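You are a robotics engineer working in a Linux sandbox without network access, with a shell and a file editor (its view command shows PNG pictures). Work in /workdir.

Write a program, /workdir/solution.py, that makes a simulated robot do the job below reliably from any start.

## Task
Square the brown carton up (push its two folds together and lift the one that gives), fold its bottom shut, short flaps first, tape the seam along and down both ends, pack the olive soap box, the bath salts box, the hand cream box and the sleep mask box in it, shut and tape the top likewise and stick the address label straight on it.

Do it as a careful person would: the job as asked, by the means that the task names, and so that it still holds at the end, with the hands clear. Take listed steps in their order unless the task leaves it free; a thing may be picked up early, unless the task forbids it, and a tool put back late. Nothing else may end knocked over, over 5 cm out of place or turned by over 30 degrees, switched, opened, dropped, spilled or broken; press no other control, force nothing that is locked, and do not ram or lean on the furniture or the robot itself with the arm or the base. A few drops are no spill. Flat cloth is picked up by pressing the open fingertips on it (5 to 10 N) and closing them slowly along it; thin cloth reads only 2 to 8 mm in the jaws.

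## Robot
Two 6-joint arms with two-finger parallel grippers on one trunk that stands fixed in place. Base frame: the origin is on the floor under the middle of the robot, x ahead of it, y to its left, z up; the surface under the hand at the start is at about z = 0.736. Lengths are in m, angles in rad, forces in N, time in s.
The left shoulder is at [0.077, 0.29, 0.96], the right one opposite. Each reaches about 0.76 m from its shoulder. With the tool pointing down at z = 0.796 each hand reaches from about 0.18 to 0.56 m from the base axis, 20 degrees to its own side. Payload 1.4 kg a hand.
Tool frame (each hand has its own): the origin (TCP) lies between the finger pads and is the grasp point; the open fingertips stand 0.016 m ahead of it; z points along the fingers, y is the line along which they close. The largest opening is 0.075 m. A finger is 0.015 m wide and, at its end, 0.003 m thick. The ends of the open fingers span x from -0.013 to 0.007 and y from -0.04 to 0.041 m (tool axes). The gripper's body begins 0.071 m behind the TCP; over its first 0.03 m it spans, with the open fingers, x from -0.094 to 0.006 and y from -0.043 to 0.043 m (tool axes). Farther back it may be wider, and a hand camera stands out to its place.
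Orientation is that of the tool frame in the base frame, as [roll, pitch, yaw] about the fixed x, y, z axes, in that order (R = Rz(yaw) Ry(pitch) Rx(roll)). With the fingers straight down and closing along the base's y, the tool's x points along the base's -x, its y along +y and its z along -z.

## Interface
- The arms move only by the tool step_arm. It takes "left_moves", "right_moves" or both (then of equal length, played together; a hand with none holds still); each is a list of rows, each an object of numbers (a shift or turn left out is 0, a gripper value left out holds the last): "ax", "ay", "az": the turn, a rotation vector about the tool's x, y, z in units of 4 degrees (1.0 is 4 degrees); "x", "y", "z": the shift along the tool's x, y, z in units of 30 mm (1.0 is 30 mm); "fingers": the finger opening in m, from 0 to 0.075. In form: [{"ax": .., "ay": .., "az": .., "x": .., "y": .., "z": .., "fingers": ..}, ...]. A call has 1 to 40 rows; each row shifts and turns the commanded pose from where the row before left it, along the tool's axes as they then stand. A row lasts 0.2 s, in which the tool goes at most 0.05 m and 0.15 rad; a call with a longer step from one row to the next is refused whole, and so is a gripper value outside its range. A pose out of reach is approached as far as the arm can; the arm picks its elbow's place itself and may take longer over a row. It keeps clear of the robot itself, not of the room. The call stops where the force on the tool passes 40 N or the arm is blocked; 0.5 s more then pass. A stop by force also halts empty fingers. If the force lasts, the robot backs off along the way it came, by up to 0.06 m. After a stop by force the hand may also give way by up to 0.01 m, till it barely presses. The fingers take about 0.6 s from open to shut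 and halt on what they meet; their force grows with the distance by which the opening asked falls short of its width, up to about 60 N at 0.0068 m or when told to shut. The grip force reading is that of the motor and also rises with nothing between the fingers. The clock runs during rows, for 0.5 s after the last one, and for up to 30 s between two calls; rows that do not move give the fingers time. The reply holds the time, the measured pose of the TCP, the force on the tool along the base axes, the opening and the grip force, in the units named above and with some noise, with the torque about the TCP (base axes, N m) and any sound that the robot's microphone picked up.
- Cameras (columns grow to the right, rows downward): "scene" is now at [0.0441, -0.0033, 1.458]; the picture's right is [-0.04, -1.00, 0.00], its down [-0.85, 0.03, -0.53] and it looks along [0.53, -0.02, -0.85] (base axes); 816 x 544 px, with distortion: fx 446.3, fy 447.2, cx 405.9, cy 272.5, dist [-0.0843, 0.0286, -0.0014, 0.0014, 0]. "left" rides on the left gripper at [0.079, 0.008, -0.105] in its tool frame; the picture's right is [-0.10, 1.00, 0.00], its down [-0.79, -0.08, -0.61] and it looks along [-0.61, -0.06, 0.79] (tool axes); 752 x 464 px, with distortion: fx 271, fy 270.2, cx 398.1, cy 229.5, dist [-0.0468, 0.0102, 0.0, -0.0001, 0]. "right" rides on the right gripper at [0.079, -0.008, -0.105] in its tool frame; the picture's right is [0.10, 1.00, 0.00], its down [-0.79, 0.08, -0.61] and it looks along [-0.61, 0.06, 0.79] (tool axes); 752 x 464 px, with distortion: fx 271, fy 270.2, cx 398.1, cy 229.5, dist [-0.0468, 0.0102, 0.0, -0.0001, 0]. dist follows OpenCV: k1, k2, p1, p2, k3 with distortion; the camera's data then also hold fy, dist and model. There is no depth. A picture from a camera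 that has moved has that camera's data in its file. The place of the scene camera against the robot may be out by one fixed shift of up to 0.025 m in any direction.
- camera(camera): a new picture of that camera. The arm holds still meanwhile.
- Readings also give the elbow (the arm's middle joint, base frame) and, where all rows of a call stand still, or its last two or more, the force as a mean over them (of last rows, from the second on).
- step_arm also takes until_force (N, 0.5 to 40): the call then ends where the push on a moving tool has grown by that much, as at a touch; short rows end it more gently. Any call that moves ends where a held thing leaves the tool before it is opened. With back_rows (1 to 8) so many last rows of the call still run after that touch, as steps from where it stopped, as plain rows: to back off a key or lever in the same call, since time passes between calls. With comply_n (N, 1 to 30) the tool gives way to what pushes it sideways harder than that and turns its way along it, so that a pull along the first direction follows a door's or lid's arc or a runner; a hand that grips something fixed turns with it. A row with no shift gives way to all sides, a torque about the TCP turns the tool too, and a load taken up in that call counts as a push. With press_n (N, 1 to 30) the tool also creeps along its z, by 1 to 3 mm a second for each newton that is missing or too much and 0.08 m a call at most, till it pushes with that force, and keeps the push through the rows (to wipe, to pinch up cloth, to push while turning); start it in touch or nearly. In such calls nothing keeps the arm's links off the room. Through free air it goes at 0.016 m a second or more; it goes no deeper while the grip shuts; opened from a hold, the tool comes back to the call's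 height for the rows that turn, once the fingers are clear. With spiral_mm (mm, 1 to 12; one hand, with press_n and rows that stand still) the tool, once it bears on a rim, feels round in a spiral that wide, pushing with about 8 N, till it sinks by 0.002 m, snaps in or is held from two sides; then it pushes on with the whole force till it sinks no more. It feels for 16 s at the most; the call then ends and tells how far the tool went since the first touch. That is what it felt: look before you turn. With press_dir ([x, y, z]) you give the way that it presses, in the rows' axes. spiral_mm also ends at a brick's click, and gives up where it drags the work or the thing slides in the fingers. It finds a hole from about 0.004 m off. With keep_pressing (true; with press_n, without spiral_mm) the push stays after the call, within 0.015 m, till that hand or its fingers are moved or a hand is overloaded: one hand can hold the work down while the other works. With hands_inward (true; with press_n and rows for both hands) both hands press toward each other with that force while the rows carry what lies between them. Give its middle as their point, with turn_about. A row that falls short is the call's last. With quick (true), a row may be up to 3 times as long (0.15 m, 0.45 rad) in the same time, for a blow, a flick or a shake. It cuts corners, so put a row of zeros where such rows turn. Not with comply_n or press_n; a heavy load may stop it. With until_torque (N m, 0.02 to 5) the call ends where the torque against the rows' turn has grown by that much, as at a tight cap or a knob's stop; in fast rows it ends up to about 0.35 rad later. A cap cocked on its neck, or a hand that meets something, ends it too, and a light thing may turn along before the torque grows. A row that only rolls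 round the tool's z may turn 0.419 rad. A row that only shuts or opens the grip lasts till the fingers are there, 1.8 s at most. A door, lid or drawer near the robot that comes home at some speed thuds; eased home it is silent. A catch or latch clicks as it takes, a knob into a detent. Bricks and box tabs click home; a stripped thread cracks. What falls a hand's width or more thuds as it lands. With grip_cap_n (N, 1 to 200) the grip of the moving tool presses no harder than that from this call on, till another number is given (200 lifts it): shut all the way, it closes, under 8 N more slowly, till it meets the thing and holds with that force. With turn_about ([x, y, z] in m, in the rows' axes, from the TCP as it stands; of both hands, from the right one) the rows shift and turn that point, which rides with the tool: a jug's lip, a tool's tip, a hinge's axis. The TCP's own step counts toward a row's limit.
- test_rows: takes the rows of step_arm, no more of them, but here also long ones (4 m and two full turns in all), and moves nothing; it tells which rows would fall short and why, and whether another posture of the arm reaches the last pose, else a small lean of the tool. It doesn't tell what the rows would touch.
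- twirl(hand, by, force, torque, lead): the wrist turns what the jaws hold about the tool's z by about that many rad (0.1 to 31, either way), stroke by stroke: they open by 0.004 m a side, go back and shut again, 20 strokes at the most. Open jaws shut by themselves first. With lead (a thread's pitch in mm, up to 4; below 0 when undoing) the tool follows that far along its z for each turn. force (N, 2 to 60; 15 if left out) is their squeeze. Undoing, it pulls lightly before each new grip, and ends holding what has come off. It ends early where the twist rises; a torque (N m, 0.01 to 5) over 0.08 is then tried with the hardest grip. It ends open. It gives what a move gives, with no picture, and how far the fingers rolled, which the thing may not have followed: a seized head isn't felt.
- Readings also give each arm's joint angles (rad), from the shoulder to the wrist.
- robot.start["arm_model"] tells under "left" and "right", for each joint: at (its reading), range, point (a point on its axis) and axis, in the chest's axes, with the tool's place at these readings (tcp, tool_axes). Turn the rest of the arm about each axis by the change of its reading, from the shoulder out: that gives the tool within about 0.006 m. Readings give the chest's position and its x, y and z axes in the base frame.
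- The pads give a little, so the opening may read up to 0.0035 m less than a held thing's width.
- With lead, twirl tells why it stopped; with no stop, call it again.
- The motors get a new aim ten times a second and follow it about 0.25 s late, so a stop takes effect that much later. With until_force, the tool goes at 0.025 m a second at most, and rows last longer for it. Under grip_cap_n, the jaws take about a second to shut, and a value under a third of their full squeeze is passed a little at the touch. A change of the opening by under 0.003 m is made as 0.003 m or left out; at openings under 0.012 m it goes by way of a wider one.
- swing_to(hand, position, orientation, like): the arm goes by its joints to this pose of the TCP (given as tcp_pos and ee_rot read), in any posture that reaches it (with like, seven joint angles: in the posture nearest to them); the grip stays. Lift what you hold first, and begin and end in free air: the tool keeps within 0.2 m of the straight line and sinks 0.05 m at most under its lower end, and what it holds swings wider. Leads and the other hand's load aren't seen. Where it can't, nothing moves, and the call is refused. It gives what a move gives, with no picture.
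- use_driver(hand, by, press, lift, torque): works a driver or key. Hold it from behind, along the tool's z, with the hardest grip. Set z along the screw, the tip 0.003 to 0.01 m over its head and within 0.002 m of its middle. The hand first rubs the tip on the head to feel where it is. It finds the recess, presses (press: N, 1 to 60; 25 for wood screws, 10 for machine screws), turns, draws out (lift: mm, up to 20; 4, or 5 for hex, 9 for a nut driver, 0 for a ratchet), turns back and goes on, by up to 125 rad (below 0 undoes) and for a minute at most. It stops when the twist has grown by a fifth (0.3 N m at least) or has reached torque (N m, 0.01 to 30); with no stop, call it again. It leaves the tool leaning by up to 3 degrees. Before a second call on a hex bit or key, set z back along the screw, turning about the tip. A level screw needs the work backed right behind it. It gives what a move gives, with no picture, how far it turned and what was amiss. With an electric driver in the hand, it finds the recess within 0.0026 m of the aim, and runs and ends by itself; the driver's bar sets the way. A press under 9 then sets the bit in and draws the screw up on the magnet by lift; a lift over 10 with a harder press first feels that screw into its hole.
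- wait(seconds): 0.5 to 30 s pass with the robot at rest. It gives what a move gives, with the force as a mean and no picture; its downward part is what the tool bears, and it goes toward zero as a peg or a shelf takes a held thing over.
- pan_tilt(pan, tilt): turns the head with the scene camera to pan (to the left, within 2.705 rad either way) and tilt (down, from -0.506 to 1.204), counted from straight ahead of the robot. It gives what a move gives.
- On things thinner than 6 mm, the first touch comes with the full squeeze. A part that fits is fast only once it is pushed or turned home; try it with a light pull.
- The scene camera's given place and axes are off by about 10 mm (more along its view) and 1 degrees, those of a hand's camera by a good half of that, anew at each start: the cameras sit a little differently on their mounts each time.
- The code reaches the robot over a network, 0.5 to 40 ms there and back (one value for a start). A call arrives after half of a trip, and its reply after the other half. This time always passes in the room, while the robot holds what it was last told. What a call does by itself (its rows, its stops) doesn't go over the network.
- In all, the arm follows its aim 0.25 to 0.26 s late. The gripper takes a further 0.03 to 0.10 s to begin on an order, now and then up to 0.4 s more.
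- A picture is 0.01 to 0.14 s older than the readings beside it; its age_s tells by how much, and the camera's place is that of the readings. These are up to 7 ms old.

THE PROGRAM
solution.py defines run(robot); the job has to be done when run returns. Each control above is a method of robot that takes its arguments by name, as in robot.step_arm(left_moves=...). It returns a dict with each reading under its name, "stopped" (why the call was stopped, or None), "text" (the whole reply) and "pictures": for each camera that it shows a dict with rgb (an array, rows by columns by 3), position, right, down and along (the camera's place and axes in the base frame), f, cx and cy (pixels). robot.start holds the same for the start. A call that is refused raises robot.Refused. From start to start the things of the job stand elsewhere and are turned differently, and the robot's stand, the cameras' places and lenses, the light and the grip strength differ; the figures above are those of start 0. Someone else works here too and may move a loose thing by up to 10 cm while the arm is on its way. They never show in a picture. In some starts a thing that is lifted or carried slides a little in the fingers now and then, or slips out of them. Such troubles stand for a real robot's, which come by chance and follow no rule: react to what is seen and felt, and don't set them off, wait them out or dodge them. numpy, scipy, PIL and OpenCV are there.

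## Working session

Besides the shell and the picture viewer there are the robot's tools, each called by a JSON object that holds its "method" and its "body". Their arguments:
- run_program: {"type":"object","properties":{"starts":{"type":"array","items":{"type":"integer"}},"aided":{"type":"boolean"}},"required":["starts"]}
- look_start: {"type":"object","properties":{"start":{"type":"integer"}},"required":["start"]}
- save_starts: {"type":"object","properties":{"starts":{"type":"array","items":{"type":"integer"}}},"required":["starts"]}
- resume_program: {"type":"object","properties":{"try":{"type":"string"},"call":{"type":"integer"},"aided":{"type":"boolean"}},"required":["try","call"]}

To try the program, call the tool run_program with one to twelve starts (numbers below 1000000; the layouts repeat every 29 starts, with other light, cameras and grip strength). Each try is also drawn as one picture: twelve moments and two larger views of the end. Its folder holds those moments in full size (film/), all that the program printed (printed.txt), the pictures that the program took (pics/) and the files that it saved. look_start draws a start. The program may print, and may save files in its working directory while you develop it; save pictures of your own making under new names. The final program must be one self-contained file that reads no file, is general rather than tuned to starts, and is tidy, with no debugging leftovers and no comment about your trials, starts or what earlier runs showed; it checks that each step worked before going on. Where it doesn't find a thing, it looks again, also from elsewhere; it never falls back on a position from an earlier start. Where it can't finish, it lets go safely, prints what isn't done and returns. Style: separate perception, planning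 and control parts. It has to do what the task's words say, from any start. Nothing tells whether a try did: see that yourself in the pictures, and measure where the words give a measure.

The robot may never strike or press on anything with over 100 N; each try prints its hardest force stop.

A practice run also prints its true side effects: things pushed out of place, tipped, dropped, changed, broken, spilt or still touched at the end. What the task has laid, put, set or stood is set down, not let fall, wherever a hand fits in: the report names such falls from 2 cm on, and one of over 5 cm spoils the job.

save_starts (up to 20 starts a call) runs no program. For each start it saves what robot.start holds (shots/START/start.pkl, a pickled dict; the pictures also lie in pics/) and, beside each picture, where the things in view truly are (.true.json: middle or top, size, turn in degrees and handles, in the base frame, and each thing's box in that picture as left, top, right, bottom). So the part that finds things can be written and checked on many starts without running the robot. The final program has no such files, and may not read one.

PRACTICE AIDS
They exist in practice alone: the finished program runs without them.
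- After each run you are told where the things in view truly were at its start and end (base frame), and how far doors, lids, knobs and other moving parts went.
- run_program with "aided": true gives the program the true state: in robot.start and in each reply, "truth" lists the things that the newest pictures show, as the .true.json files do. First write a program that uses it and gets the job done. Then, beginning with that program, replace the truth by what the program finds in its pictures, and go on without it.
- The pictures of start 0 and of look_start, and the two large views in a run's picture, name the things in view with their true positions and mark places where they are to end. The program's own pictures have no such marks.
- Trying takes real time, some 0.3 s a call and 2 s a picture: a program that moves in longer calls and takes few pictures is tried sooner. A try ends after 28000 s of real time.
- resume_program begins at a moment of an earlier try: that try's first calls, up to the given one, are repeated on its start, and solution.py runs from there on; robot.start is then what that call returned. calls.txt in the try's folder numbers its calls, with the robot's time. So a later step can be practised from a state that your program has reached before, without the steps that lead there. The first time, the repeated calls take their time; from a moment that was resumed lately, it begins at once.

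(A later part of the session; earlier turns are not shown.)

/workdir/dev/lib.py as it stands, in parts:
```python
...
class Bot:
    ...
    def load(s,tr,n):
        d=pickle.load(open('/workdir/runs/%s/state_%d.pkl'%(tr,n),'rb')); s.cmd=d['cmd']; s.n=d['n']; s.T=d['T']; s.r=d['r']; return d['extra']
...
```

{"method": "run_program", "body": {"starts": [14], "aided": true}}

```text
start 14: the program ran to its end; ended at 55 s after 37 calls; force stops 0; side effects: none; picture: runs/009_start14/film.png
truly, at the start (base frame, m): brown carton middle [0.415, -0.135, 0.743], turned -92.0 degrees; olive soap box middle [0.365, 0.076, 0.757], turned 79.0 degrees; brown carton inside top [0.371, -0.133, 0.824], turned -92.0 degrees; bath salts box middle [0.437, 0.221, 0.763], turned 77.0 degrees; hand cream box middle [0.474, 0.082, 0.757], turned 60.0 degrees; sleep mask box middle [0.337, 0.208, 0.755], turned 159.0 degrees; address label middle [0.608, 0.067, 0.816], turned -90.0 degrees; brown carton left bottom flap middle [0.329, -0.101, 0.749], turned to 0.0 degrees (shut 90.0, open 0.0); brown carton front bottom flap middle [0.324, -0.131, 0.743], turned to 0.0 degrees (shut 90.0, open 0.0); brown carton left wall middle [0.416, -0.104, 0.749], turned to 2.0 degrees (shut 90.0, open 0.0); brown carton back bottom flap middle [0.318, -0.291, 0.752], turned to 0.0 degrees (shut 90.0, open 0.0); brown carton back wall middle [0.409, -0.294, 0.752], turned to 178.0 degrees (shut 90.0, open 0.0); brown carton left top flap middle [0.504, -0.108, 0.749], turned to 0.0 degrees (shut 90.0, open 0.0); twine spool middle [0.407, 0.32, 0.786], turned -87.0 degrees; brown carton front top flap middle [0.507, -0.138, 0.743], turned to 0.0 degrees (shut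 90.0, open 0.0); brown carton back top flap middle [0.5, -0.298, 0.752], turned to 0.0 degrees (shut 90.0, open 0.0)
truly, at the end (base frame, m): brown carton middle [0.415, -0.135, 0.743], turned -92.0 degrees; olive soap box middle [0.365, 0.076, 0.757], turned 79.0 degrees; brown carton inside top [0.371, -0.133, 0.824], turned -92.0 degrees; bath salts box middle [0.437, 0.221, 0.763], turned 77.0 degrees; hand cream box middle [0.474, 0.082, 0.757], turned 60.0 degrees; sleep mask box middle [0.337, 0.208, 0.755], turned 159.0 degrees; address label middle [0.608, 0.067, 0.816], turned -90.0 degrees; twine spool middle [0.407, 0.32, 0.786], turned -87.0 degrees; red tape gun middle [0.476, -0.514, 0.77], turned 8.0 degrees; brown carton right bottom flap middle [0.321, -0.321, 0.746], turned to -0.0 degrees (shut 90.0, open 0.0); note pad middle [0.462, -0.748, 0.747], turned -95.0 degrees; brown carton back bottom flap middle [0.318, -0.291, 0.752], turned to 0.0 degrees (shut 90.0, open 0.0); brown carton right wall middle [0.408, -0.325, 0.746], turned to 2.0 degrees (shut 90.0, open 0.0); brown carton back wall middle [0.409, -0.294, 0.752], turned to 178.0 degrees (shut 90.0, open 0.0)
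truly, parts that move: brown carton left bottom flap turns from 90 (shut) to 0 (open) degrees: 0 at the start, 0 to 0 on the way, 0 at the end; brown carton front bottom flap turns from 90 (shut) to 0 (open) degrees: 0 at the start, 0 to 0 on the way, 0 at the end; brown carton left wall turns from 90 (shut) to 0 (open) degrees: 2 at the start, 2 to 2 on the way, 2 at the end; brown carton back bottom flap turns from 90 (shut) to 0 (open) degrees: 0 at the start, 0 to 0 on the way, 0 at the end; brown carton back wall turns from 90 (shut) to 0 (open) degrees: 178 at the start, 178 to 178 on the way, 178 at the end; brown carton left top flap turns from 90 (shut) to 0 (open) degrees: 0 at the start, 0 to 0 on the way, 0 at the end; brown carton front top flap turns from 90 (shut) to 0 (open) degrees: 0 at the start, 0 to 0 on the way, 0 at the end; brown carton back top flap turns from 90 (shut) to 0 (open) degrees: 0 at the start, 0 to 0 on the way, 0 at the end
true [ 0.4125 -0.2145  0.74  ] -92.0
tips [[318.6923 216.5   ]
 [473.0667 204.5   ]]
tips [[313.3077 193.5   ]
 [454.4545 206.5   ]]
17 of 17 rms 1.3480743172821674 [ 0.3976 -0.2144  0.743 ] -92.23445321929613
17 of 17 rms 1.353610225207458 [ 0.3977 -0.2144  0.743 ] -92.21758226487137
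left [-0.8192  0.089  -0.2328  3.8044 -0.9012  0.6013] [ 0.0003 -0.0044  0.0031 -0.0041  0.0073  0.0023]
right [-0.2245 -0.0223 -0.4463  3.7458 -0.8031 -1.9628] [ 0.009   0.0003 -0.0117 -0.008  -0.0074 -0.0097]
SNAP cal call 37
```

```bash
cd /workdir && ls -la . src dev runs && cat src/00_base.py
```

```text
.:
total 44
drwxr-xr-x  9 agent agent 4096 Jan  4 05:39 .
drwxr-xr-x 22 root  root  4096 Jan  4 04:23 ..
drwxr-xr-x  3 agent agent 4096 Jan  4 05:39 dev
drwxr-xr-x  2 agent agent 4096 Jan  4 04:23 pics
drwxr-xr-x 10 agent agent 4096 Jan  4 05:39 runs
drwxr-xr-x 31 agent agent 4096 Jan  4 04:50 shots
-rw-r--r--  1 agent agent  253 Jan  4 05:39 solution.py
drwxr-xr-x  2 agent agent 4096 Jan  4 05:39 src
drwxr-xr-x  3 agent agent 4096 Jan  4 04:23 start0
drwxr-xr-x  3 agent agent 4096 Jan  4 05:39 tmp

dev:
total 60
drwxr-xr-x 3 agent agent 4096 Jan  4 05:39 .
drwxr-xr-x 9 agent agent 4096 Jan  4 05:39 ..
drwxr-xr-x 2 agent agent 4096 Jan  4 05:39 __pycache__
-rw-r--r-- 1 agent agent  179 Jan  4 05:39 build.py
-rw-r--r-- 1 agent agent 4604 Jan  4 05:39 dev.py
-rw-r--r-- 1 agent agent 4556 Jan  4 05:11 flatfit.py
-rw-r--r-- 1 agent agent 2288 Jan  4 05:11 ident.py
-rw-r--r-- 1 agent agent 7920 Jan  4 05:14 lib.py
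-rwxr-xr-x 1 agent agent  172 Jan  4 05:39 mk.sh
-rw-r--r-- 1 agent agent 1199 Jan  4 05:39 v.py
-rw-r--r-- 1 agent agent 1306 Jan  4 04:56 view.py
-rw-r--r-- 1 agent agent  613 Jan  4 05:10 vis.py

runs:
total 40
drwxr-xr-x 10 agent agent 4096 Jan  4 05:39 .
drwxr-xr-x  9 agent agent 4096 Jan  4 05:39 ..
drwxr-xr-x  4 agent agent 4096 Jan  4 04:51 003_start0
drwxr-xr-x  4 agent agent 4096 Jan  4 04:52 004_start0
drwxr-xr-x  4 agent agent 4096 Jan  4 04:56 005_start0
drwxr-xr-x  4 agent agent 4096 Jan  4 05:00 006_start0
drwxr-xr-x  4 agent agent 4096 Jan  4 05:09 007_start0
drwxr-xr-x  4 agent agent 4096 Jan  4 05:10 007_start7
drwxr-xr-x  4 agent agent 4096 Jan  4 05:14 008_start14
drwxr-xr-x  4 agent agent 4096 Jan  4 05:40 009_start14

src:
total 40
drwxr-xr-x 2 agent agent  4096 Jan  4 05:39 .
drwxr-xr-x 9 agent agent  4096 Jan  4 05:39 ..
-rw-r--r-- 1 agent agent  6318 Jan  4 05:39 00_base.py
-rw-r--r-- 1 agent agent 10157 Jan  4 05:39 10_control.py
-rw-r--r-- 1 agent agent  9473 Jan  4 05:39 20_calib.py
"""Make up a flat carton, pack four boxes in it, tape it and label it, with two arms.

The parts, in order: geometry and the robot's model, control, perception, planning, the job.
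Poses are (position, rotation matrix) in the base frame; lengths are in m and angles in rad.
"""
import itertools

import cv2
import numpy as np
from scipy.optimize import least_squares, minimize
from scipy.spatial.transform import Rotation

# ======================================================================================
# Geometry
# ======================================================================================

rad, deg, norm = np.radians, np.degrees, np.linalg.norm
X, Y, UP = np.eye(3)


def vec(*values):
    return np.array(values, float)


def unit(v):
    return np.asarray(v, float) / norm(v)


def level(v):
    """The horizontal direction of a vector."""
    return unit([v[0], v[1], 0.0])


def cross(a, b):
    return vec(a[1] * b[2] - a[2] * b[1], a[2] * b[0] - a[0] * b[2], a[0] * b[1] - a[1] * b[0])


def heading(v):
    return np.arctan2(v[1], v[0])


def wrap(angle, period=2 * np.pi):
    return (angle + period / 2) % period - period / 2


def rot_x(a):
    c, s = np.cos(a), np.sin(a)
    return np.array([[1, 0, 0], [0, c, -s], [0, s, c]])


def rot_y(a):
    c, s = np.cos(a), np.sin(a)
    return np.array([[c, 0, s], [0, 1, 0], [-s, 0, c]])


def rot_z(a):
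    c, s = np.cos(a), np.sin(a)
    return np.array([[c, -s, 0], [s, c, 0], [0, 0, 1]])


def turn(v):
    """The rotation matrix of a rotation vector."""
    return cv2.Rodrigues(np.asarray(v, float))[0]


def turn_of(R):
    """The rotation vector of a rotation matrix."""
    return Rotation.from_matrix(R).as_rotvec()


def compose(a, b):
    return a[0] + a[1] @ b[0], a[1] @ b[1]


def invert(a):
    return -a[1].T @ a[0], a[1].T


def place(pose, points):
    """Points given in a pose's frame, in the outer frame."""
    return pose[0] + np.asarray(points, float) @ pose[1].T


def local(pose, points):
    """Points given in the outer frame, in a pose's frame."""
    return (np.asarray(points, float) - pose[0]) @ pose[1]


def shifted(pose, by):
    return pose[0] + by, pose[1]


def swung(pose, pivot, rotation):
    """The pose turned about a point by a rotation vector."""
    Q = turn(rotation)
    return pivot + Q @ (pose[0] - pivot), Q @ pose[1]


def blend(a, b, t):
    return a[0] + (b[0] - a[0]) * t, a[1] @ turn(turn_of(a[1].T @ b[1]) * t)


def apart(a, b):
    """Distance and angle between two poses."""
    return norm(a[0] - b[0]), np.arccos(np.clip((np.sum(a[1] * b[1]) - 1) / 2, -1, 1))


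# ======================================================================================
# The robot's model
# ======================================================================================

HANDS = ("left", "right")
SIDE = {"left": 1, "right": -1}
OTHER = {"left": "right", "right": "left"}
DOWN = np.diag([-1.0, 1.0, -1.0])
OPEN = 0.075
TIP = vec(0.0, 0.0, 0.016)                    # end of the fingers, tool frame
JOINT_MIN = vec(-2.58, -1.535, 0.035, -1.535, 0.035, -2.059)
JOINT_MAX = vec(2.58, 2.059, 3.054, 1.535, 3.106, 2.059)
UPPER_ARM, FOREARM, WRIST_LINK = 0.264, vec(0.245, 0.0, 0.06), 0.074
WRIST_TO_TCP = vec(0.044, 0.0, 0.1663)
FLEX = vec(0.0, 0.7, 1.0, 6.0, 3.0, 0.0) * 1e-3   # give of the joints that the motors miss, rad per N m


def shoulder(hand):
    return vec(0.06, 0.3 * SIDE[hand], 0.96)


def chain(hand, q):
    """Tool pose, and a point and the axis of each joint."""
    s = SIDE[hand]
    R1 = rot_z(-s * q[0])
    p1 = shoulder(hand)
    p2 = p1 + 0.02 * R1[:, 0]
    p3 = p2 + R1 @ vec(np.sin(q[1]), 0, np.cos(q[1])) * UPPER_ARM
    p4 = p3 + R1 @ rot_y(q[1] + q[2] - np.pi / 2) @ FOREARM
    R4 = R1 @ rot_y(q[1] + q[2] + q[3] - np.pi)
    p5 = p4 - WRIST_LINK * R4[:, 2]
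    R5 = R4 @ rot_x(s * (q[4] - np.pi / 2))
    R = R5 @ rot_z(s * q[5]) @ DOWN
    points = np.array([p1, p2, p3, p4, p5, p5])
    axes = np.array([-s * UP, R1[:, 1], R1[:, 1], R1[:, 1], s * R4[:, 0], s * R5[:, 2]])
    return (p5 + R @ WRIST_TO_TCP, R), points, axes


def forward(hand, q):
    return chain(hand, q)[0]


def inverse(hand, pose):
    """Joint angles for a tool pose, and by how far the arm is too short (it is stretched then)."""
    s = SIDE[hand]
    w = pose[0] - pose[1] @ WRIST_TO_TCP - shoulder(hand)
    yaw = heading(w)
    R = rot_z(-yaw) @ pose[1]
    pitch = np.arctan2(R[0, 2], R[2, 2])
    r = np.hypot(w[0], w[1]) - 0.02 - WRIST_LINK * np.sin(pitch)
    z = w[2] - WRIST_LINK * np.cos(pitch)
    fore, d = norm(FOREARM), max(np.hypot(r, z), 1e-6)
    c = (d * d + UPPER_ARM ** 2 - fore ** 2) / (2 * d * UPPER_ARM)
    q2 = np.arctan2(r, z) - np.arccos(np.clip(c, -1, 1))
    q3 = np.arctan2(r - UPPER_ARM * np.sin(q2), z - UPPER_ARM * np.cos(q2)) + np.arctan2(FOREARM[2], FOREARM[0]) - q2
    M = rot_y(pitch - np.pi).T @ R @ DOWN
    q = vec(-s * yaw, q2, q3 % (2 * np.pi), wrap(pitch - q2 - q3),
            np.pi / 2 + s * np.arctan2(-M[1, 2], M[2, 2]), s * np.arctan2(-M[0, 1], M[0, 0]))
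    return q, d - UPPER_ARM - fore


def joints(hand, pose):
    return inverse(hand, pose)[0]


def slack(hand, pose):
    """How far inside its reach a pose is for an arm, in rad of the tightest joint; below 0 is outside."""
    q, short = inverse(hand, pose)
    return min((q - JOINT_MIN).min(), (JOINT_MAX - q).min(), -12.0 * (short + 0.002))


def gravity_torques(hand, q):
    (_, R), points, axes = chain(hand, q)
    p2, p3, p4, p5 = points[1:5]
    centres = np.array([p2, (p2 + p3) / 2, (p3 + p4) / 2, 0.3 * p4 + 0.7 * p5, p5 + 0.03 * R[:, 2], p5 + 0.085 * R[:, 2]])
    weights = 9.81 * vec(0.0, 1.24, 0.85, 0.46, 0.35, 0.51)
    arms = np.cumsum((weights[:, None] * centres)[::-1], 0)[::-1] - np.cumsum(weights[::-1])[::-1, None] * points
    return arms[:, 0] * axes[:, 1] - arms[:, 1] * axes[:, 0]


def tool(yaw=0.0, pitch=0.0, roll=0.0):
    """Tool rotation from degrees: pitch 0 points down and 90 level, toward the heading yaw."""
    return rot_z(rad(yaw)) @ rot_y(-rad(pitch)) @ DOWN @ rot_z(rad(roll))


def holding(point, R, at=TIP):
    """The tool pose with rotation R that brings its own point `at` to a point."""
    return np.asarray(point, float) - R @ at, R


class Unfinished(Exception):
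    """A step cannot be done; the text says which."""
```

```bash
cd /workdir && cat src/10_control.py src/20_calib.py dev/dev.py dev/mk.sh dev/build.py dev/v.py
```

```text
# ======================================================================================
# Control: moving the arms and taking pictures
# ======================================================================================

class View:
    """A picture with its camera."""

    def __init__(self, name, picture, q):
        self.name, self.q, self.rgb = name, q, picture["rgb"]
        self.told = (np.array(picture["position"], float),
                     Rotation.from_matrix(np.column_stack([picture[k] for k in ("right", "down", "along")])).as_matrix())
        self.pose = self.told
        self.focal = vec(picture["f"], picture.get("fy", picture["f"]))
        self.centre = vec(picture["cx"], picture["cy"])
        self.dist = np.array(picture.get("dist", np.zeros(5)), float)

    def _distortion(self, x, y):
        k1, k2, p1, p2, k3 = self.dist
        r = np.minimum(x * x + y * y, 4.0)
        return 1 + r * (k1 + r * (k2 + r * k3)), 2 * p1 * x * y + p2 * (r + 2 * x * x), p1 * (r + 2 * y * y) + 2 * p2 * x * y

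    def project(self, points, pose=None):
        P = local(pose or self.pose, points)
        depth = np.maximum(P[..., 2], 1e-3)
        x, y = P[..., 0] / depth, P[..., 1] / depth
        gain, dx, dy = self._distortion(x, y)
        return np.stack([x * gain + dx, y * gain + dy], -1) * self.focal + self.centre

    def rays(self, pixels):
        xd, yd = np.moveaxis((np.asarray(pixels, float) - self.centre) / self.focal, -1, 0)
        x, y = xd, yd
        for _ in range(10):
            gain, dx, dy = self._distortion(x, y)
            x, y = (xd - dx) / gain, (yd - dy) / gain
        return np.stack([x, y, np.ones_like(x)], -1) @ self.pose[1].T

    def at_height(self, pixels, z):
        rays = self.rays(pixels)
        return self.pose[0] + rays * (z - self.pose[0][2]) / rays[..., 2:]


class Errors:
    """What the readings miss: the joints' offsets and how the cameras really sit."""

    def __init__(self):
        self.offset = {hand: np.zeros(6) for hand in HANDS}
        self.mount = {name: np.zeros(6) for name in HANDS + ("scene",)}

    def true_joints(self, hand, q):
        return q + self.offset[hand] + FLEX * gravity_torques(hand, q)

    def read_joints(self, hand, q):
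        return q - self.offset[hand] - FLEX * gravity_torques(hand, q)

    def camera_pose(self, view):
        mount = self.mount[view.name]
        pose = compose(view.told, (mount[:3], turn(mount[3:])))
        if view.name == "scene":
            return pose
        q = view.q[view.name]
        in_tool = compose(invert(forward(view.name, q)), pose)
        return compose(forward(view.name, self.true_joints(view.name, q)), in_tool)


class Rig:
    """The robot, moved in true poses: makes up for the readings' errors, friction and loads."""

    ROW_SHIFT, ROW_TURN = 0.044, 0.135

    def __init__(self, robot):
        self.robot, self.reading, self.errors = robot, robot.start, Errors()
        self.sent = {hand: self.read_pose(hand) for hand in HANDS}
        self.aim = {hand: self.pose(hand) for hand in HANDS}
        self.lead = {hand: np.zeros(6) for hand in HANDS}
        self.trim = {hand: np.zeros(6) for hand in HANDS}
        self.opening = {hand: self.width(hand) for hand in HANDS}

    def call(self, name, **arguments):
        reply = getattr(self.robot, name)(**arguments)
        if "left_tcp_pos" in reply:
            self.reading = reply
        return reply

    def read_pose(self, hand):
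        return (np.array(self.reading[hand + "_tcp_pos"]),
                Rotation.from_euler("xyz", self.reading[hand + "_ee_rot"]).as_matrix())

    def read_joints(self, hand):
        coarse = np.array(self.reading[hand + "_joint angles"])[[0, 1, 3, 4, 5, 6]]
        fine = joints(hand, self.read_pose(hand))
        return fine if np.abs(fine - coarse).max() < 0.02 else coarse

    def joints(self, hand):
        return self.errors.true_joints(hand, self.read_joints(hand))

    def pose(self, hand):
        return forward(hand, self.joints(hand))

    def width(self, hand):
        return self.reading[hand + "_grip_width"]

    def force(self, hand):
        return np.array(self.reading[hand + "_ft_force"])

    def lag(self, hand, at=TIP):
        """Where a point of the tool is, less where it was aimed."""
        return place(self.pose(hand), at) - place(self.aim[hand], at)

    def look(self, name="scene"):
        picture = self.call("camera", camera=name)["pictures"][name]
        view = View(name, picture, {hand: self.read_joints(hand) for hand in HANDS})
        view.pose = self.errors.camera_pose(view)
        view.arms = {hand: (self.joints(hand), self.width(hand)) for hand in HANDS}
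        return view

    def turn_head(self, pan, tilt):
        self.call("pan_tilt", pan=float(pan), tilt=float(tilt))

    def wait(self, seconds):
        self.call("wait", seconds=float(seconds))

    def _commands(self, hand, poses):
        """What to command for these true poses, with the lead that overcomes each joint's friction."""
        before, lead, commands, leads = joints(hand, self.aim[hand]), self.lead[hand], [], []
        for pose in poses:
            q = joints(hand, pose)
            friction = vec(0.005, 0.006, 0.009, 0.009, 0.007, 0.006)
            friction[1] += 0.0011 * abs(gravity_torques(hand, q)[1])
            lead = np.clip(lead + 3.0 * (q - before), -friction, friction)
            wanted = self.errors.read_joints(hand, q) + lead + self.trim[hand]
            wanted[2] = max(wanted[2], 0.3)
            commands.append(forward(hand, np.clip(wanted, JOINT_MIN + 0.003, JOINT_MAX - 0.003)))
            leads.append(lead)
            before = q
        return commands, leads

    def follow(self, paths, fingers=None, hold=0):
        """Play a pose per row for each hand named. False if the robot stopped on the way."""
        count = max(len(path) for path in paths.values()) + hold
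        paths = {hand: list(path) + [path[-1]] * (count - len(path)) for hand, path in paths.items()}
        self.opening.update(fingers or {})
        plans = {hand: self._commands(hand, path) for hand, path in paths.items()}
        steps = []
        for i in range(count):
            ends = {hand: (plan[0][i - 1] if i else self.sent[hand], plan[0][i]) for hand, plan in plans.items()}
            parts = int(max(np.max(np.divide(apart(*pair), (0.049, 0.147))) for pair in ends.values())) + 1
            steps += [(i, {hand: blend(*pair, (k + 1) / parts) for hand, pair in ends.items()}) for k in range(parts)]
        for first in range(0, len(steps), 40):
            moves = {hand + "_moves": [] for hand in paths}
            for i, step in steps[first:first + 40]:
                for hand, command in step.items():
                    shift, R = compose(invert(self.sent[hand]), command)
                    row = dict(zip(("x", "y", "z", "ax", "ay", "az"), np.r_[shift / 0.03, deg(turn_of(R)) / 4].tolist()))
                    if fingers and hand in fingers:
                        row["fingers"] = float(np.clip(fingers[hand], 0.0, OPEN))
                    moves[hand + "_moves"].append(row)
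                    self.sent[hand], self.aim[hand], self.lead[hand] = command, paths[hand][i], plans[hand][1][i]
            reply = self.call("step_arm", **moves)
            if reply["stopped"] or "out of reach" in reply["text"]:
                for hand in paths:
                    self.sent[hand], self.aim[hand] = self.read_pose(hand), self.pose(hand)
                    self.lead[hand] = np.zeros(6)
                return False
        return True

    def move(self, step=0.03, fingers=None, hold=0, **ways):
        """Move each hand named in straight lines through its poses, the hands in step with each other."""
        ways = {hand: way if isinstance(way, list) else [way] for hand, way in ways.items()}
        legs = max(len(way) for way in ways.values())
        ways = {hand: [self.aim[hand]] + way + [way[-1]] * (legs - len(way)) for hand, way in ways.items()}
        limit = (min(step, self.ROW_SHIFT), min(5 * step, self.ROW_TURN))
        paths = {hand: [] for hand in ways}
        for i in range(legs):
            rows = int(max(np.max(np.divide(apart(way[i], way[i + 1]), limit)) for way in ways.values())) + 1
            for hand, way in ways.items():
                paths[hand] += [blend(way[i], way[i + 1], (k + 1) / rows) for k in range(rows)]
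        return self.follow(paths, fingers, hold)

    def sweep(self, step=0.04, fingers=None, **ways):
        """Like move, but evenly in the joints: for long ways through free air."""
        poses = {}
        for hand, way in ways.items():
            stops = [joints(hand, pose) for pose in [self.aim[hand]] + (way if isinstance(way, list) else [way])]
            poses[hand] = [forward(hand, a + (b - a) * t) for a, b in zip(stops, stops[1:])
                           for t in np.linspace(0, 1, 2 + int(np.abs(b - a).max() / 0.02))[1:]]
        limit = (min(step, self.ROW_SHIFT), min(5 * step, self.ROW_TURN))
        paths = {}
        for hand, dense in poses.items():
            paths[hand], last = [], self.aim[hand]
            for pose, following in zip(dense, dense[1:] + [None]):
                if following is None or np.max(np.divide(apart(last, following), limit)) > 1:
                    paths[hand].append(pose)
                    last = pose
        return self.follow(paths, fingers)

    def grip(self, rows=4, **openings):
        return self.follow({hand: [self.aim[hand]] * rows for hand in openings}, openings)

    def settle(self, *hands, rounds=2, within=0.0015):
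        """In free air: trim the commands until the hands are where they are aimed."""
        for _ in range(rounds):
            off = [hand for hand in hands if norm(self.lag(hand)) > within or apart(self.pose(hand), self.aim[hand])[1] > 0.012]
            if not off:
                return
            for hand in off:
                error = joints(hand, self.aim[hand]) - self.joints(hand)
                self.trim[hand] = np.clip(self.trim[hand] + error, -0.25, 0.25)
            self.follow({hand: [self.aim[hand]] for hand in off})


# ======================================================================================
# Perception: the carton's measures, the flat carton, and the robot's own errors
# ======================================================================================

LONG, SHORT, BOARD = 0.22, 0.16, 0.004        # the carton's inner length and width, its board
FLAP = 0.081
LONG_HINGE, SHORT_HINGE = 0.0505, 0.0465      # from the middle of the walls to the flaps' creases
INSET = 0.003                                 # of a flap's side from its wall's corner


def sample(image, pixels):
    """An image's values at pixels of any shape."""
    flat = np.clip(np.reshape(pixels, (-1, 2)), -10, 1e4).astype(np.float32)
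    padded = np.zeros((-(-len(flat) // 1024) * 1024, 2), np.float32)
    padded[:len(flat)] = flat
    values = cv2.remap(image, padded.reshape(-1, 1024, 2), None, cv2.INTER_LINEAR, borderValue=0)
    return values.reshape((-1,) + image.shape[2:])[:len(flat)].reshape(np.shape(pixels)[:-1] + image.shape[2:])


def log_colours(view, blur=0.7):
    return np.log(cv2.GaussianBlur(view.rgb.astype(np.float32), (0, 0), blur) + 6)


def likeness(colours, colour, hue=0.09, light=0.35):
    """1 where log colours are like a colour, falling to 0; differences in brightness count less."""
    difference = colours - np.float32(colour)
    brightness = difference.mean(-1)
    tint = norm(difference - brightness[..., None], axis=-1)
    return np.exp(-0.5 * ((tint / hue) ** 2 + (brightness / light) ** 2)).astype(np.float32)


def unhidden(view):
    """1 where a picture shows the room and not the camera's own gripper."""
    mask = np.ones(view.rgb.shape[:2], np.float32)
    if view.name != "scene":
        q, width = view.arms[view.name]
        pose = forward(view.name, q)
        body = [(x, y, z) for x in (-0.09, 0.004) for y in (-0.05, 0.05) for z in (-0.09, -0.066)]
        parts = [body] + [[(x, s * (width / 2 + y), z) for x, y, z in (
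            (0.012, -0.005, 0.022), (0.012, 0.011, 0.022), (0.0, 0.042, -0.06), (0.0, -0.005, -0.07),
            (-0.08, -0.005, -0.07), (-0.015, -0.005, 0.016))] for s in (-1, 1)]
        for part in parts:
            corners = np.clip(view.project(place(pose, part)), -2000, 2000).astype(np.int32)
            cv2.fillConvexPoly(mask, cv2.convexHull(corners), 0)
    mask[:3] = mask[-3:] = mask[:, :3] = mask[:, -3:] = 0
    return mask


def nudged(pose, x):
    """A pose shifted by x[:3] and turned on the spot by x[3:]."""
    return pose[0] + x[:3], turn(x[3:6]) @ pose[1]


def flat_outline():
    """Points on the outline of the flat carton's upper face and in its slits, their normals, and which are slits."""
    half, slit = (LONG + SHORT) / 2, (SHORT - LONG) / 2
    short, long = SHORT_HINGE + FLAP, LONG_HINGE + FLAP
    lines = [((-half, -0.046), (-half, 0.046), -X, False), ((half, -0.05), (half, 0.05), X, False)]
    for s in (-1, 1):
        lines += [((INSET - half, s * short), (slit - INSET, s * short), s * Y, False),
                  ((slit + INSET, s * long), (half - INSET, s * long), s * Y, False),
                  ((INSET - half, s * 0.05), (INSET - half, s * short), -X, False),
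                  ((half - INSET, s * 0.054), (half - INSET, s * long), X, False),
                  ((slit, s * 0.055), (slit, s * 0.122), X, True)]
    points, normals, slits = [], [], []
    for a, b, normal, is_slit in lines:
        count = int(norm(np.subtract(a, b)) / 0.008)
        for x, y in np.linspace(a, b, 2 * count + 1)[1::2]:
            points.append((x, y, np.interp(x, (-half, slit), (0.008, 0.0136))))
            normals.append(normal)
            slits.append(is_slit)
    return np.array(points), np.array(normals), np.array(slits)


def across(view, points, along, pose=None):
    """Pixels of points on lines, and the unit normals of those lines in the picture."""
    pixels = view.project(points, pose)
    tangent = view.project(points + 0.002 * along, pose) - pixels
    tangent /= np.maximum(norm(tangent, axis=1), 1e-9)[:, None]
    return pixels, np.column_stack([-tangent[:, 1], tangent[:, 0]])


def sight_flat_carton(view, carton, reaches=(50, 50, 35, 20, 10, 5, 3, 3)):
    """The camera's pose in the flat carton's frame and its weights, from the carton's outline; None if unclear."""
    points, normals, slits = flat_outline()
    colours, visible = log_colours(view, 0.6), unhidden(view)
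    smooth = cv2.GaussianBlur(view.rgb.astype(np.float32), (0, 0), 0.5)
    start = compose(invert(carton), view.pose)
    inside = view.project([(x, y, 0.013) for x in np.arange(-0.14, 0.15, 0.02) for y in np.arange(-0.08, 0.09, 0.02)], start)
    board = sample(colours, inside)[sample(visible, inside) > 0.99]
    board = board[board[:, 0] - board[:, 2] > 0.2]
    if len(board) < 10:
        return None
    alike = likeness(colours, np.median(board, 0))
    x = np.zeros(6)
    for reach in reaches:
        pose = nudged(start, x)
        pixels, n = across(view, points, np.cross(normals, UP), pose)
        n *= np.sign(np.sum(n * (view.project(points + 0.002 * normals, pose) - pixels), 1))[:, None]
        coarse = reach > 5
        pitch, k = (1.0 if coarse else 0.25), 6
        offsets = np.arange(-reach - k * pitch, reach + k * pitch + 0.01, pitch)
        lines = pixels[:, None] + n[:, None] * offsets[:, None]
        shown, profile = sample(visible, lines) > 0.99, sample(smooth, lines)
        inner = sample(alike, lines) if coarse else -norm(profile - profile[:, :4].mean(1, keepdims=True), axis=2) / 40
        sums, j = np.cumsum(np.pad(inner, ((0, 0), (1, 0))), 1), np.arange(k, len(offsets) - k)
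        score = (sums[:, j] - sums[:, j - k] - sums[:, j + k + 1] + sums[:, j + 1]) / k
        grey = profile[slits].mean(2)
        score[slits] = 0 if coarse else (grey[:, j - k] + grey[:, j + k] - 2 * grey[:, j]) / 60
        score *= shown[:, j - k] & shown[:, j] & shown[:, j + k]
        best = score.argmax(1)
        good = (score.max(1) > 0.3) & (coarse | ((best > 0) & (best < len(j) - 1)))
        if good.sum() < 30:
            return None
        found, sigma = (pixels + n * offsets[j[best]][:, None])[good], max(reach / 8, 0.4)

        def misses(x):
            return np.sum((view.project(points[good], nudged(start, x)) - found) * n[good], 1)

        fit = least_squares(lambda x: np.r_[misses(x) / sigma, x / np.repeat([0.04, 0.12], 3)], x, loss="cauchy", x_scale=0.01)
        x = fit.x
    close = np.abs(misses(x)) < 1
    if close.sum() < 60:
        return None
    J = fit.jac[:len(close)][close]
    covariance = 4 * np.linalg.inv(J.T @ J + 1e-3 * np.eye(6)) + np.diag(np.repeat([0.0006, 0.002], 3) ** 2)
    return nudged(start, x), np.linalg.inv(np.linalg.cholesky(covariance))


def fingertip_model(width):
    return np.array([(0.004, s * (width / 2 + 0.002), 0.016) for s in (-1, 1)])


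def find_fingertips(views):
    """Pixels of the two open fingertips, from pictures of one hand camera with changing backgrounds."""
    view = views[0]
    pose = forward(view.name, view.q[view.name])
    colours = np.array([log_colours(v, 0.6) for v in views])
    tips = []
    for tip in fingertip_model(view.arms[view.name][1]):
        root = view.project(place(pose, tip * vec(-2.0, 1.15, -1.25)), view.told).astype(int)
        x0, y0 = view.project(place(pose, tip), view.told).astype(int) - (35, 40)
        own = np.median(colours[:, root[1] - 3:root[1] + 4, root[0] - 3:root[0] + 4], axis=(1, 2))
        finger = np.mean([likeness(c[y0:y0 + 85, x0:x0 + 70], o, 0.1, 0.4) for c, o in zip(colours, own)], 0)
        floor, peak = np.median(finger[:10]), np.percentile(finger[-15:], 90)
        _, labels = cv2.connectedComponents(np.uint8(finger > (floor + peak) / 2))
        label = np.bincount(labels[-1], minlength=2)[1:].argmax() + 1
        rows, columns = np.nonzero(labels == label)
        if not len(rows) or rows.min() < 3 or np.sum(rows == rows.min() + 2) > 12:
            return None
        tips.append((columns[rows <= rows.min() + 2].mean() + x0, rows.min() + y0 - 0.5))
    return np.array(tips)


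def calibrate(errors, carton, sightings, tips):
    """Fit the robot's errors and the flat carton's pose to sightings of the carton and of the fingertips."""
    spread = np.r_[np.tile(np.r_[rad([0.6, 0.6, 0.6, 2.0, 2.0, 2.0]), [0.004] * 3, rad([0.7] * 3)], 2),
                   [0.012] * 3, rad([1.2] * 3), 0.03, 0.03, 0.02, 0.1]

    def adopt(x):
        for i, hand in enumerate(HANDS):
            errors.offset[hand], errors.mount[hand] = x[12 * i:12 * i + 6], x[12 * i + 6:12 * i + 12]
        errors.mount["scene"] = x[24:30]
        return carton[0] + x[30:33], rot_z(x[33]) @ carton[1]

    def misses(z):
        frame = invert(adopt(z * spread))
        parts = [z]
        for view, (seen, weights) in sightings:
            p, R = compose(frame, errors.camera_pose(view))
            parts.append(weights @ np.r_[p - seen[0], turn_of(R @ seen[1].T)])
        for view, pixels in tips:
            q, width = view.q[view.name], view.arms[view.name][1]
            pose = forward(view.name, errors.true_joints(view.name, q))
            parts.append((view.project(place(pose, fingertip_model(width)), errors.camera_pose(view)) - pixels).ravel() / 1.2)
        return np.concatenate(parts)

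    fit = least_squares(misses, np.zeros(len(spread)), loss="soft_l1", f_scale=1.5, max_nfev=15, diff_step=None)
    return adopt(fit.x * spread), np.sqrt(np.mean(fit.fun[len(spread):] ** 2))
"dev helpers: all of src plus logging, truth, snapshots"
import sys,pickle,os,glob,types
sys.path.insert(0,'/workdir/dev');sys.path.insert(0,'/workdir/tmp')
_m=types.ModuleType('sol');sys.modules['sol']=_m
for _f in sorted(glob.glob('/workdir/src/*.py')): exec(compile(open(_f).read(),_f,'exec'),_m.__dict__)
from sol import *
import sol
from mont import mont
np.set_printoptions(precision=4,suppress=True,linewidth=190)
class Spy:
    def __init__(s,robot): s.robot=robot;s.start=robot.start;s.Refused=robot.Refused;s.n=0;s.T={};s.now={};s.note(robot.start)
    def note(s,r):
        s.now={t['name']:t for t in r.get('truth') or []};s.T.update(s.now)
    def __getattr__(s,name):
        def f(**kw):
            s.n+=1;r=getattr(s.robot,name)(**kw);s.note(r)
            ex=[l for l in r['text'].split('\n') if not l.startswith(('t:','left_','right_','chest','head','taken')) and 'joints allow' not in l]
            if ex: print('  #%d'%s.n,' | '.join(ex)[:300])
            return r
        return f
_look=Rig.look
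def look(s,name='scene'):
    v=_look(s,name);v.truth=dict(s.robot.now);v.n=s.robot.n;v.aim=dict(s.aim)
    d=dict(v.__dict__);pickle.dump(d,open('view_%04d.pkl'%s.robot.n,'wb'));return v
Rig.look=look
def show(rig,*hands,tag=''):
    print('#%d %s'%(rig.robot.n,tag),' | '.join('%s %s lag%s a%s F%s w%.1f'%(h[0],np.round(place(rig.pose(h),TIP),3),np.round(rig.lag(h)*1000).astype(int),np.round(deg(turn_of(rig.pose(h)[1]@rig.aim[h][1].T))).astype(int),np.round(rig.force(h)).astype(int),rig.width(h)*1000) for h in hands or HANDS))
def state(rig,cam='scene',extra=()):
    T=rig.look(cam).truth if cam else rig.robot.now
    c=T.get('brown carton',{})
    print('   #%d CARTON'%rig.robot.n,c.get('centre'),c.get('yaw'),c.get('tilt'),' '.join('%s=%g'%(''.join(w[0] for w in k.split()[2:]),v['now']) for k,v in sorted(T.items()) if 'now' in v),*[(k,T[k]['centre'],T[k]['yaw'],T[k]['tilt']) for k in extra if k in T])
    return T
def snap(rig,name,obj=None):
    r=rig.robot;rig.robot=None;rd=rig.reading;rig.reading={k:v for k,v in rd.items() if k!='pictures'}
    pickle.dump((rig,obj,r.n,r.T),open('snap_%s.pkl'%name,'wb'));rig.robot=r;print('SNAP',name,'call',r.n)
def rundir(run): return glob.glob('/workdir/runs/%s*'%run)[0]
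def restore(robot,run,name):
    rig,obj,n,T=pickle.load(open(rundir(run)+'/snap_%s.pkl'%name,'rb'));rig.robot=robot;robot.n=n;robot.T={**T,**robot.T};return rig,obj
def loadview(f):
    v=View.__new__(View);v.__dict__.update(pickle.load(open(f,'rb')));return v
def views(run): return [loadview(f) for f in sorted(glob.glob(rundir(run)+'/view_*.pkl'))]
def view(run,n): return loadview(rundir(run)+'/view_%04d.pkl'%n)
def bgr(v,g=.75): return (255*(v.rgb[:,:,::-1]/255.)**g).astype(np.uint8).copy()
def out(im): cv2.imwrite('/workdir/tmp/m0.png',im)
def true_flat(T):
    c=T['brown carton inside'];R=rot_z(rad(c['yaw']));p=np.array(c['top'])+R@[.08,.0443,0];p[2]=c['top'][2]-.084;return p,R
def calib_poses(hand,C,n=8):
    rng=np.random.default_rng(1);Q=[];s=SIDE[hand]
    cp0=vec(.079,.008*s,-.105);z=vec(-.61,-.06*s,.79);dn=vec(-.79,0,-.61)
    while len(Q)<120:
        p=vec(rng.uniform(.27,.55),rng.uniform(-.6,.3),rng.uniform(.93,1.06));R=tool(rng.uniform(-130,130),rng.uniform(-10,60),rng.uniform(-70,70))
        cp=p+R@cp0;v=R.T@(C-cp)
        if cp[2]<.92 or cp[0]<.22 or v@z<.1 or abs(v[1]/(v@z))>.4 or not -.5<(v@dn)/(v@z)<-.2 or not .27<norm(v)<.5 or slack(hand,(p,R))<.12: continue
        Q.append(joints(hand,(p,R)))
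    Q=np.array(Q);pick=[0]
    while len(pick)<n: pick.append(int(np.min([norm(Q-Q[k],axis=1) for k in pick],0).argmax()))
    return [Q[k] for k in pick]
PARK={'left':(vec(.22,.47,1.0),tool(25,10)),'right':(vec(.2,-.6,1.0),tool(-35,10))}
def do_calib(rig,carton):
    rig.sweep(**PARK);rig.turn_head(-.15,1.0);V=[rig.look()];tips=[]
    for h in HANDS:
        Q=calib_poses(h,carton[0]);q0=rig.joints(h);W=[]
        while Q:
            q0=Q.pop(int(np.argmin([np.abs(q-q0).sum() for q in Q])));rig.sweep(**{h:forward(h,q0)});W.append(rig.look(h))
        rig.sweep(**{h:PARK[h]});V+=W;t=find_fingertips(W);print('tips',t)
        if t is not None: tips.append((W[0],t))
    for reaches in [(50,50,35,20,10,5,3,3),(10,5,3,3)]:
        S=[(v,sight_flat_carton(v,carton,reaches)) for v in V];S=[s for s in S if s[1]]
        carton,rms=calibrate(rig.errors,carton,S,tips);print(len(S),'of',len(V),'rms',rms,carton[0],deg(heading(carton[1][:,0])))
        for v in V: v.pose=rig.errors.camera_pose(v)
    for h in HANDS: rig.aim[h]=rig.pose(h);print(h,deg(rig.errors.offset[h]),rig.errors.mount[h])
    return carton
#!/bin/bash
{ echo "import sys; sys.path.insert(0,'/workdir/dev')"; echo "from dev import *"; cat; cat <<'X'
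def run(robot):
    exp(Spy(robot))
X
} > /workdir/solution.py
import glob
def source(): return ''.join(open(f).read() for f in sorted(glob.glob('/workdir/src/*.py')))
if __name__=='__main__': open('/workdir/solution.py','w').write(source())
from dev import *
import argparse
ap=argparse.ArgumentParser();ap.add_argument('run',nargs='?');ap.add_argument('-s',default=':');ap.add_argument('-c',type=int,default=4);ap.add_argument('-z',type=float,default=1);ap.add_argument('--hz',type=float);ap.add_argument('--crop',default='250,60,750,440');ap.add_argument('--hcrop');ap.add_argument('-n');ap.add_argument('-k');ap.add_argument('--noflip',action='store_true')
a=ap.parse_args()
run=a.run or sorted(os.listdir('/workdir/runs'))[-1]
fs=sorted(glob.glob(rundir(run)+'/view_*.pkl'))
if a.k: fs=[f for f in fs if any((lambda r:int(r[0])<=int(f[-8:-4])<=int(r[-1]))(k.split('-')) for k in a.k.split(','))]
V=[loadview(f) for f in fs]
if a.n: V=[v for v in V if v.name in a.n.split(',')]
V=eval('V[%s]'%a.s);ims=[]
for v in V:
    im=bgr(v);cr=a.crop if v.name=='scene' else a.hcrop;z=a.z if v.name=='scene' else (a.hz or a.z*(1 if a.hcrop else .665))
    if cr: x0,y0,x1,y1=map(int,cr.split(','));im=im[y0:y1,x0:x1]
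    if v.name!='scene' and not a.noflip: im=im[::-1,::-1]
    ims.append(cv2.resize(im,None,fx=z,fy=z,interpolation=cv2.INTER_CUBIC if z>1 else cv2.INTER_AREA))
mont(ims,'/workdir/tmp/m0.png',min(a.c,len(ims)),1,[v.n for v in V])
```

View /workdir/start0/pics/000_scene.png

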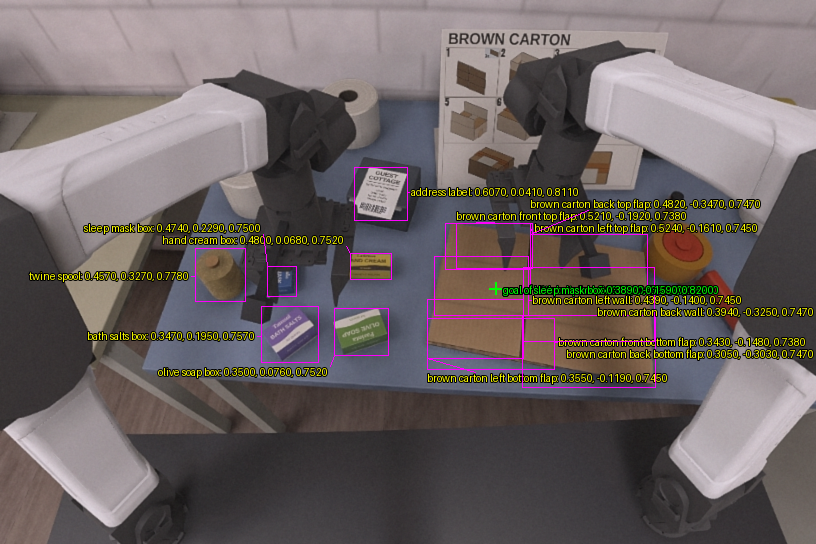

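```bash
cd /workdir && cat start0/pics/000_scene.true.json 2>/dev/null | head -100; ls shots/14/pics; python3 -c "
import json
for t in json.load(open('shots/14/pics/000_scene.true.json')): print(t)
"; cat runs/009_start14/printed.txt; ls runs/009_start14
```

```text
000_left.json
000_left.png
000_left.true.json
000_right.json
000_right.png
000_right.true.json
000_scene.json
000_scene.png
000_scene.true.json
time_s
things
true [ 0.4125 -0.2145  0.74  ] -92.0
tips [[318.6923 216.5   ]
 [473.0667 204.5   ]]
tips [[313.3077 193.5   ]
 [454.4545 206.5   ]]
17 of 17 rms 1.3480743172821674 [ 0.3976 -0.2144  0.743 ] -92.23445321929613
17 of 17 rms 1.353610225207458 [ 0.3977 -0.2144  0.743 ] -92.21758226487137
left [-0.8192  0.089  -0.2328  3.8044 -0.9012  0.6013] [ 0.0003 -0.0044  0.0031 -0.0041  0.0073  0.0023]
right [-0.2245 -0.0223 -0.4463  3.7458 -0.8031 -1.9628] [ 0.009   0.0003 -0.0117 -0.008  -0.0074 -0.0097]
SNAP cal call 37
calls.txt
film
film.png
pics
printed.txt
snap_cal.pkl
solution.py
view_0003.pkl
view_0005.pkl
view_0007.pkl
view_0009.pkl
view_0011.pkl
view_0013.pkl
view_0015.pkl
view_0017.pkl
view_0019.pkl
view_0022.pkl
view_0024.pkl
view_0026.pkl
view_0028.pkl
view_0030.pkl
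view_0032.pkl
view_0034.pkl
view_0036.pkl
```

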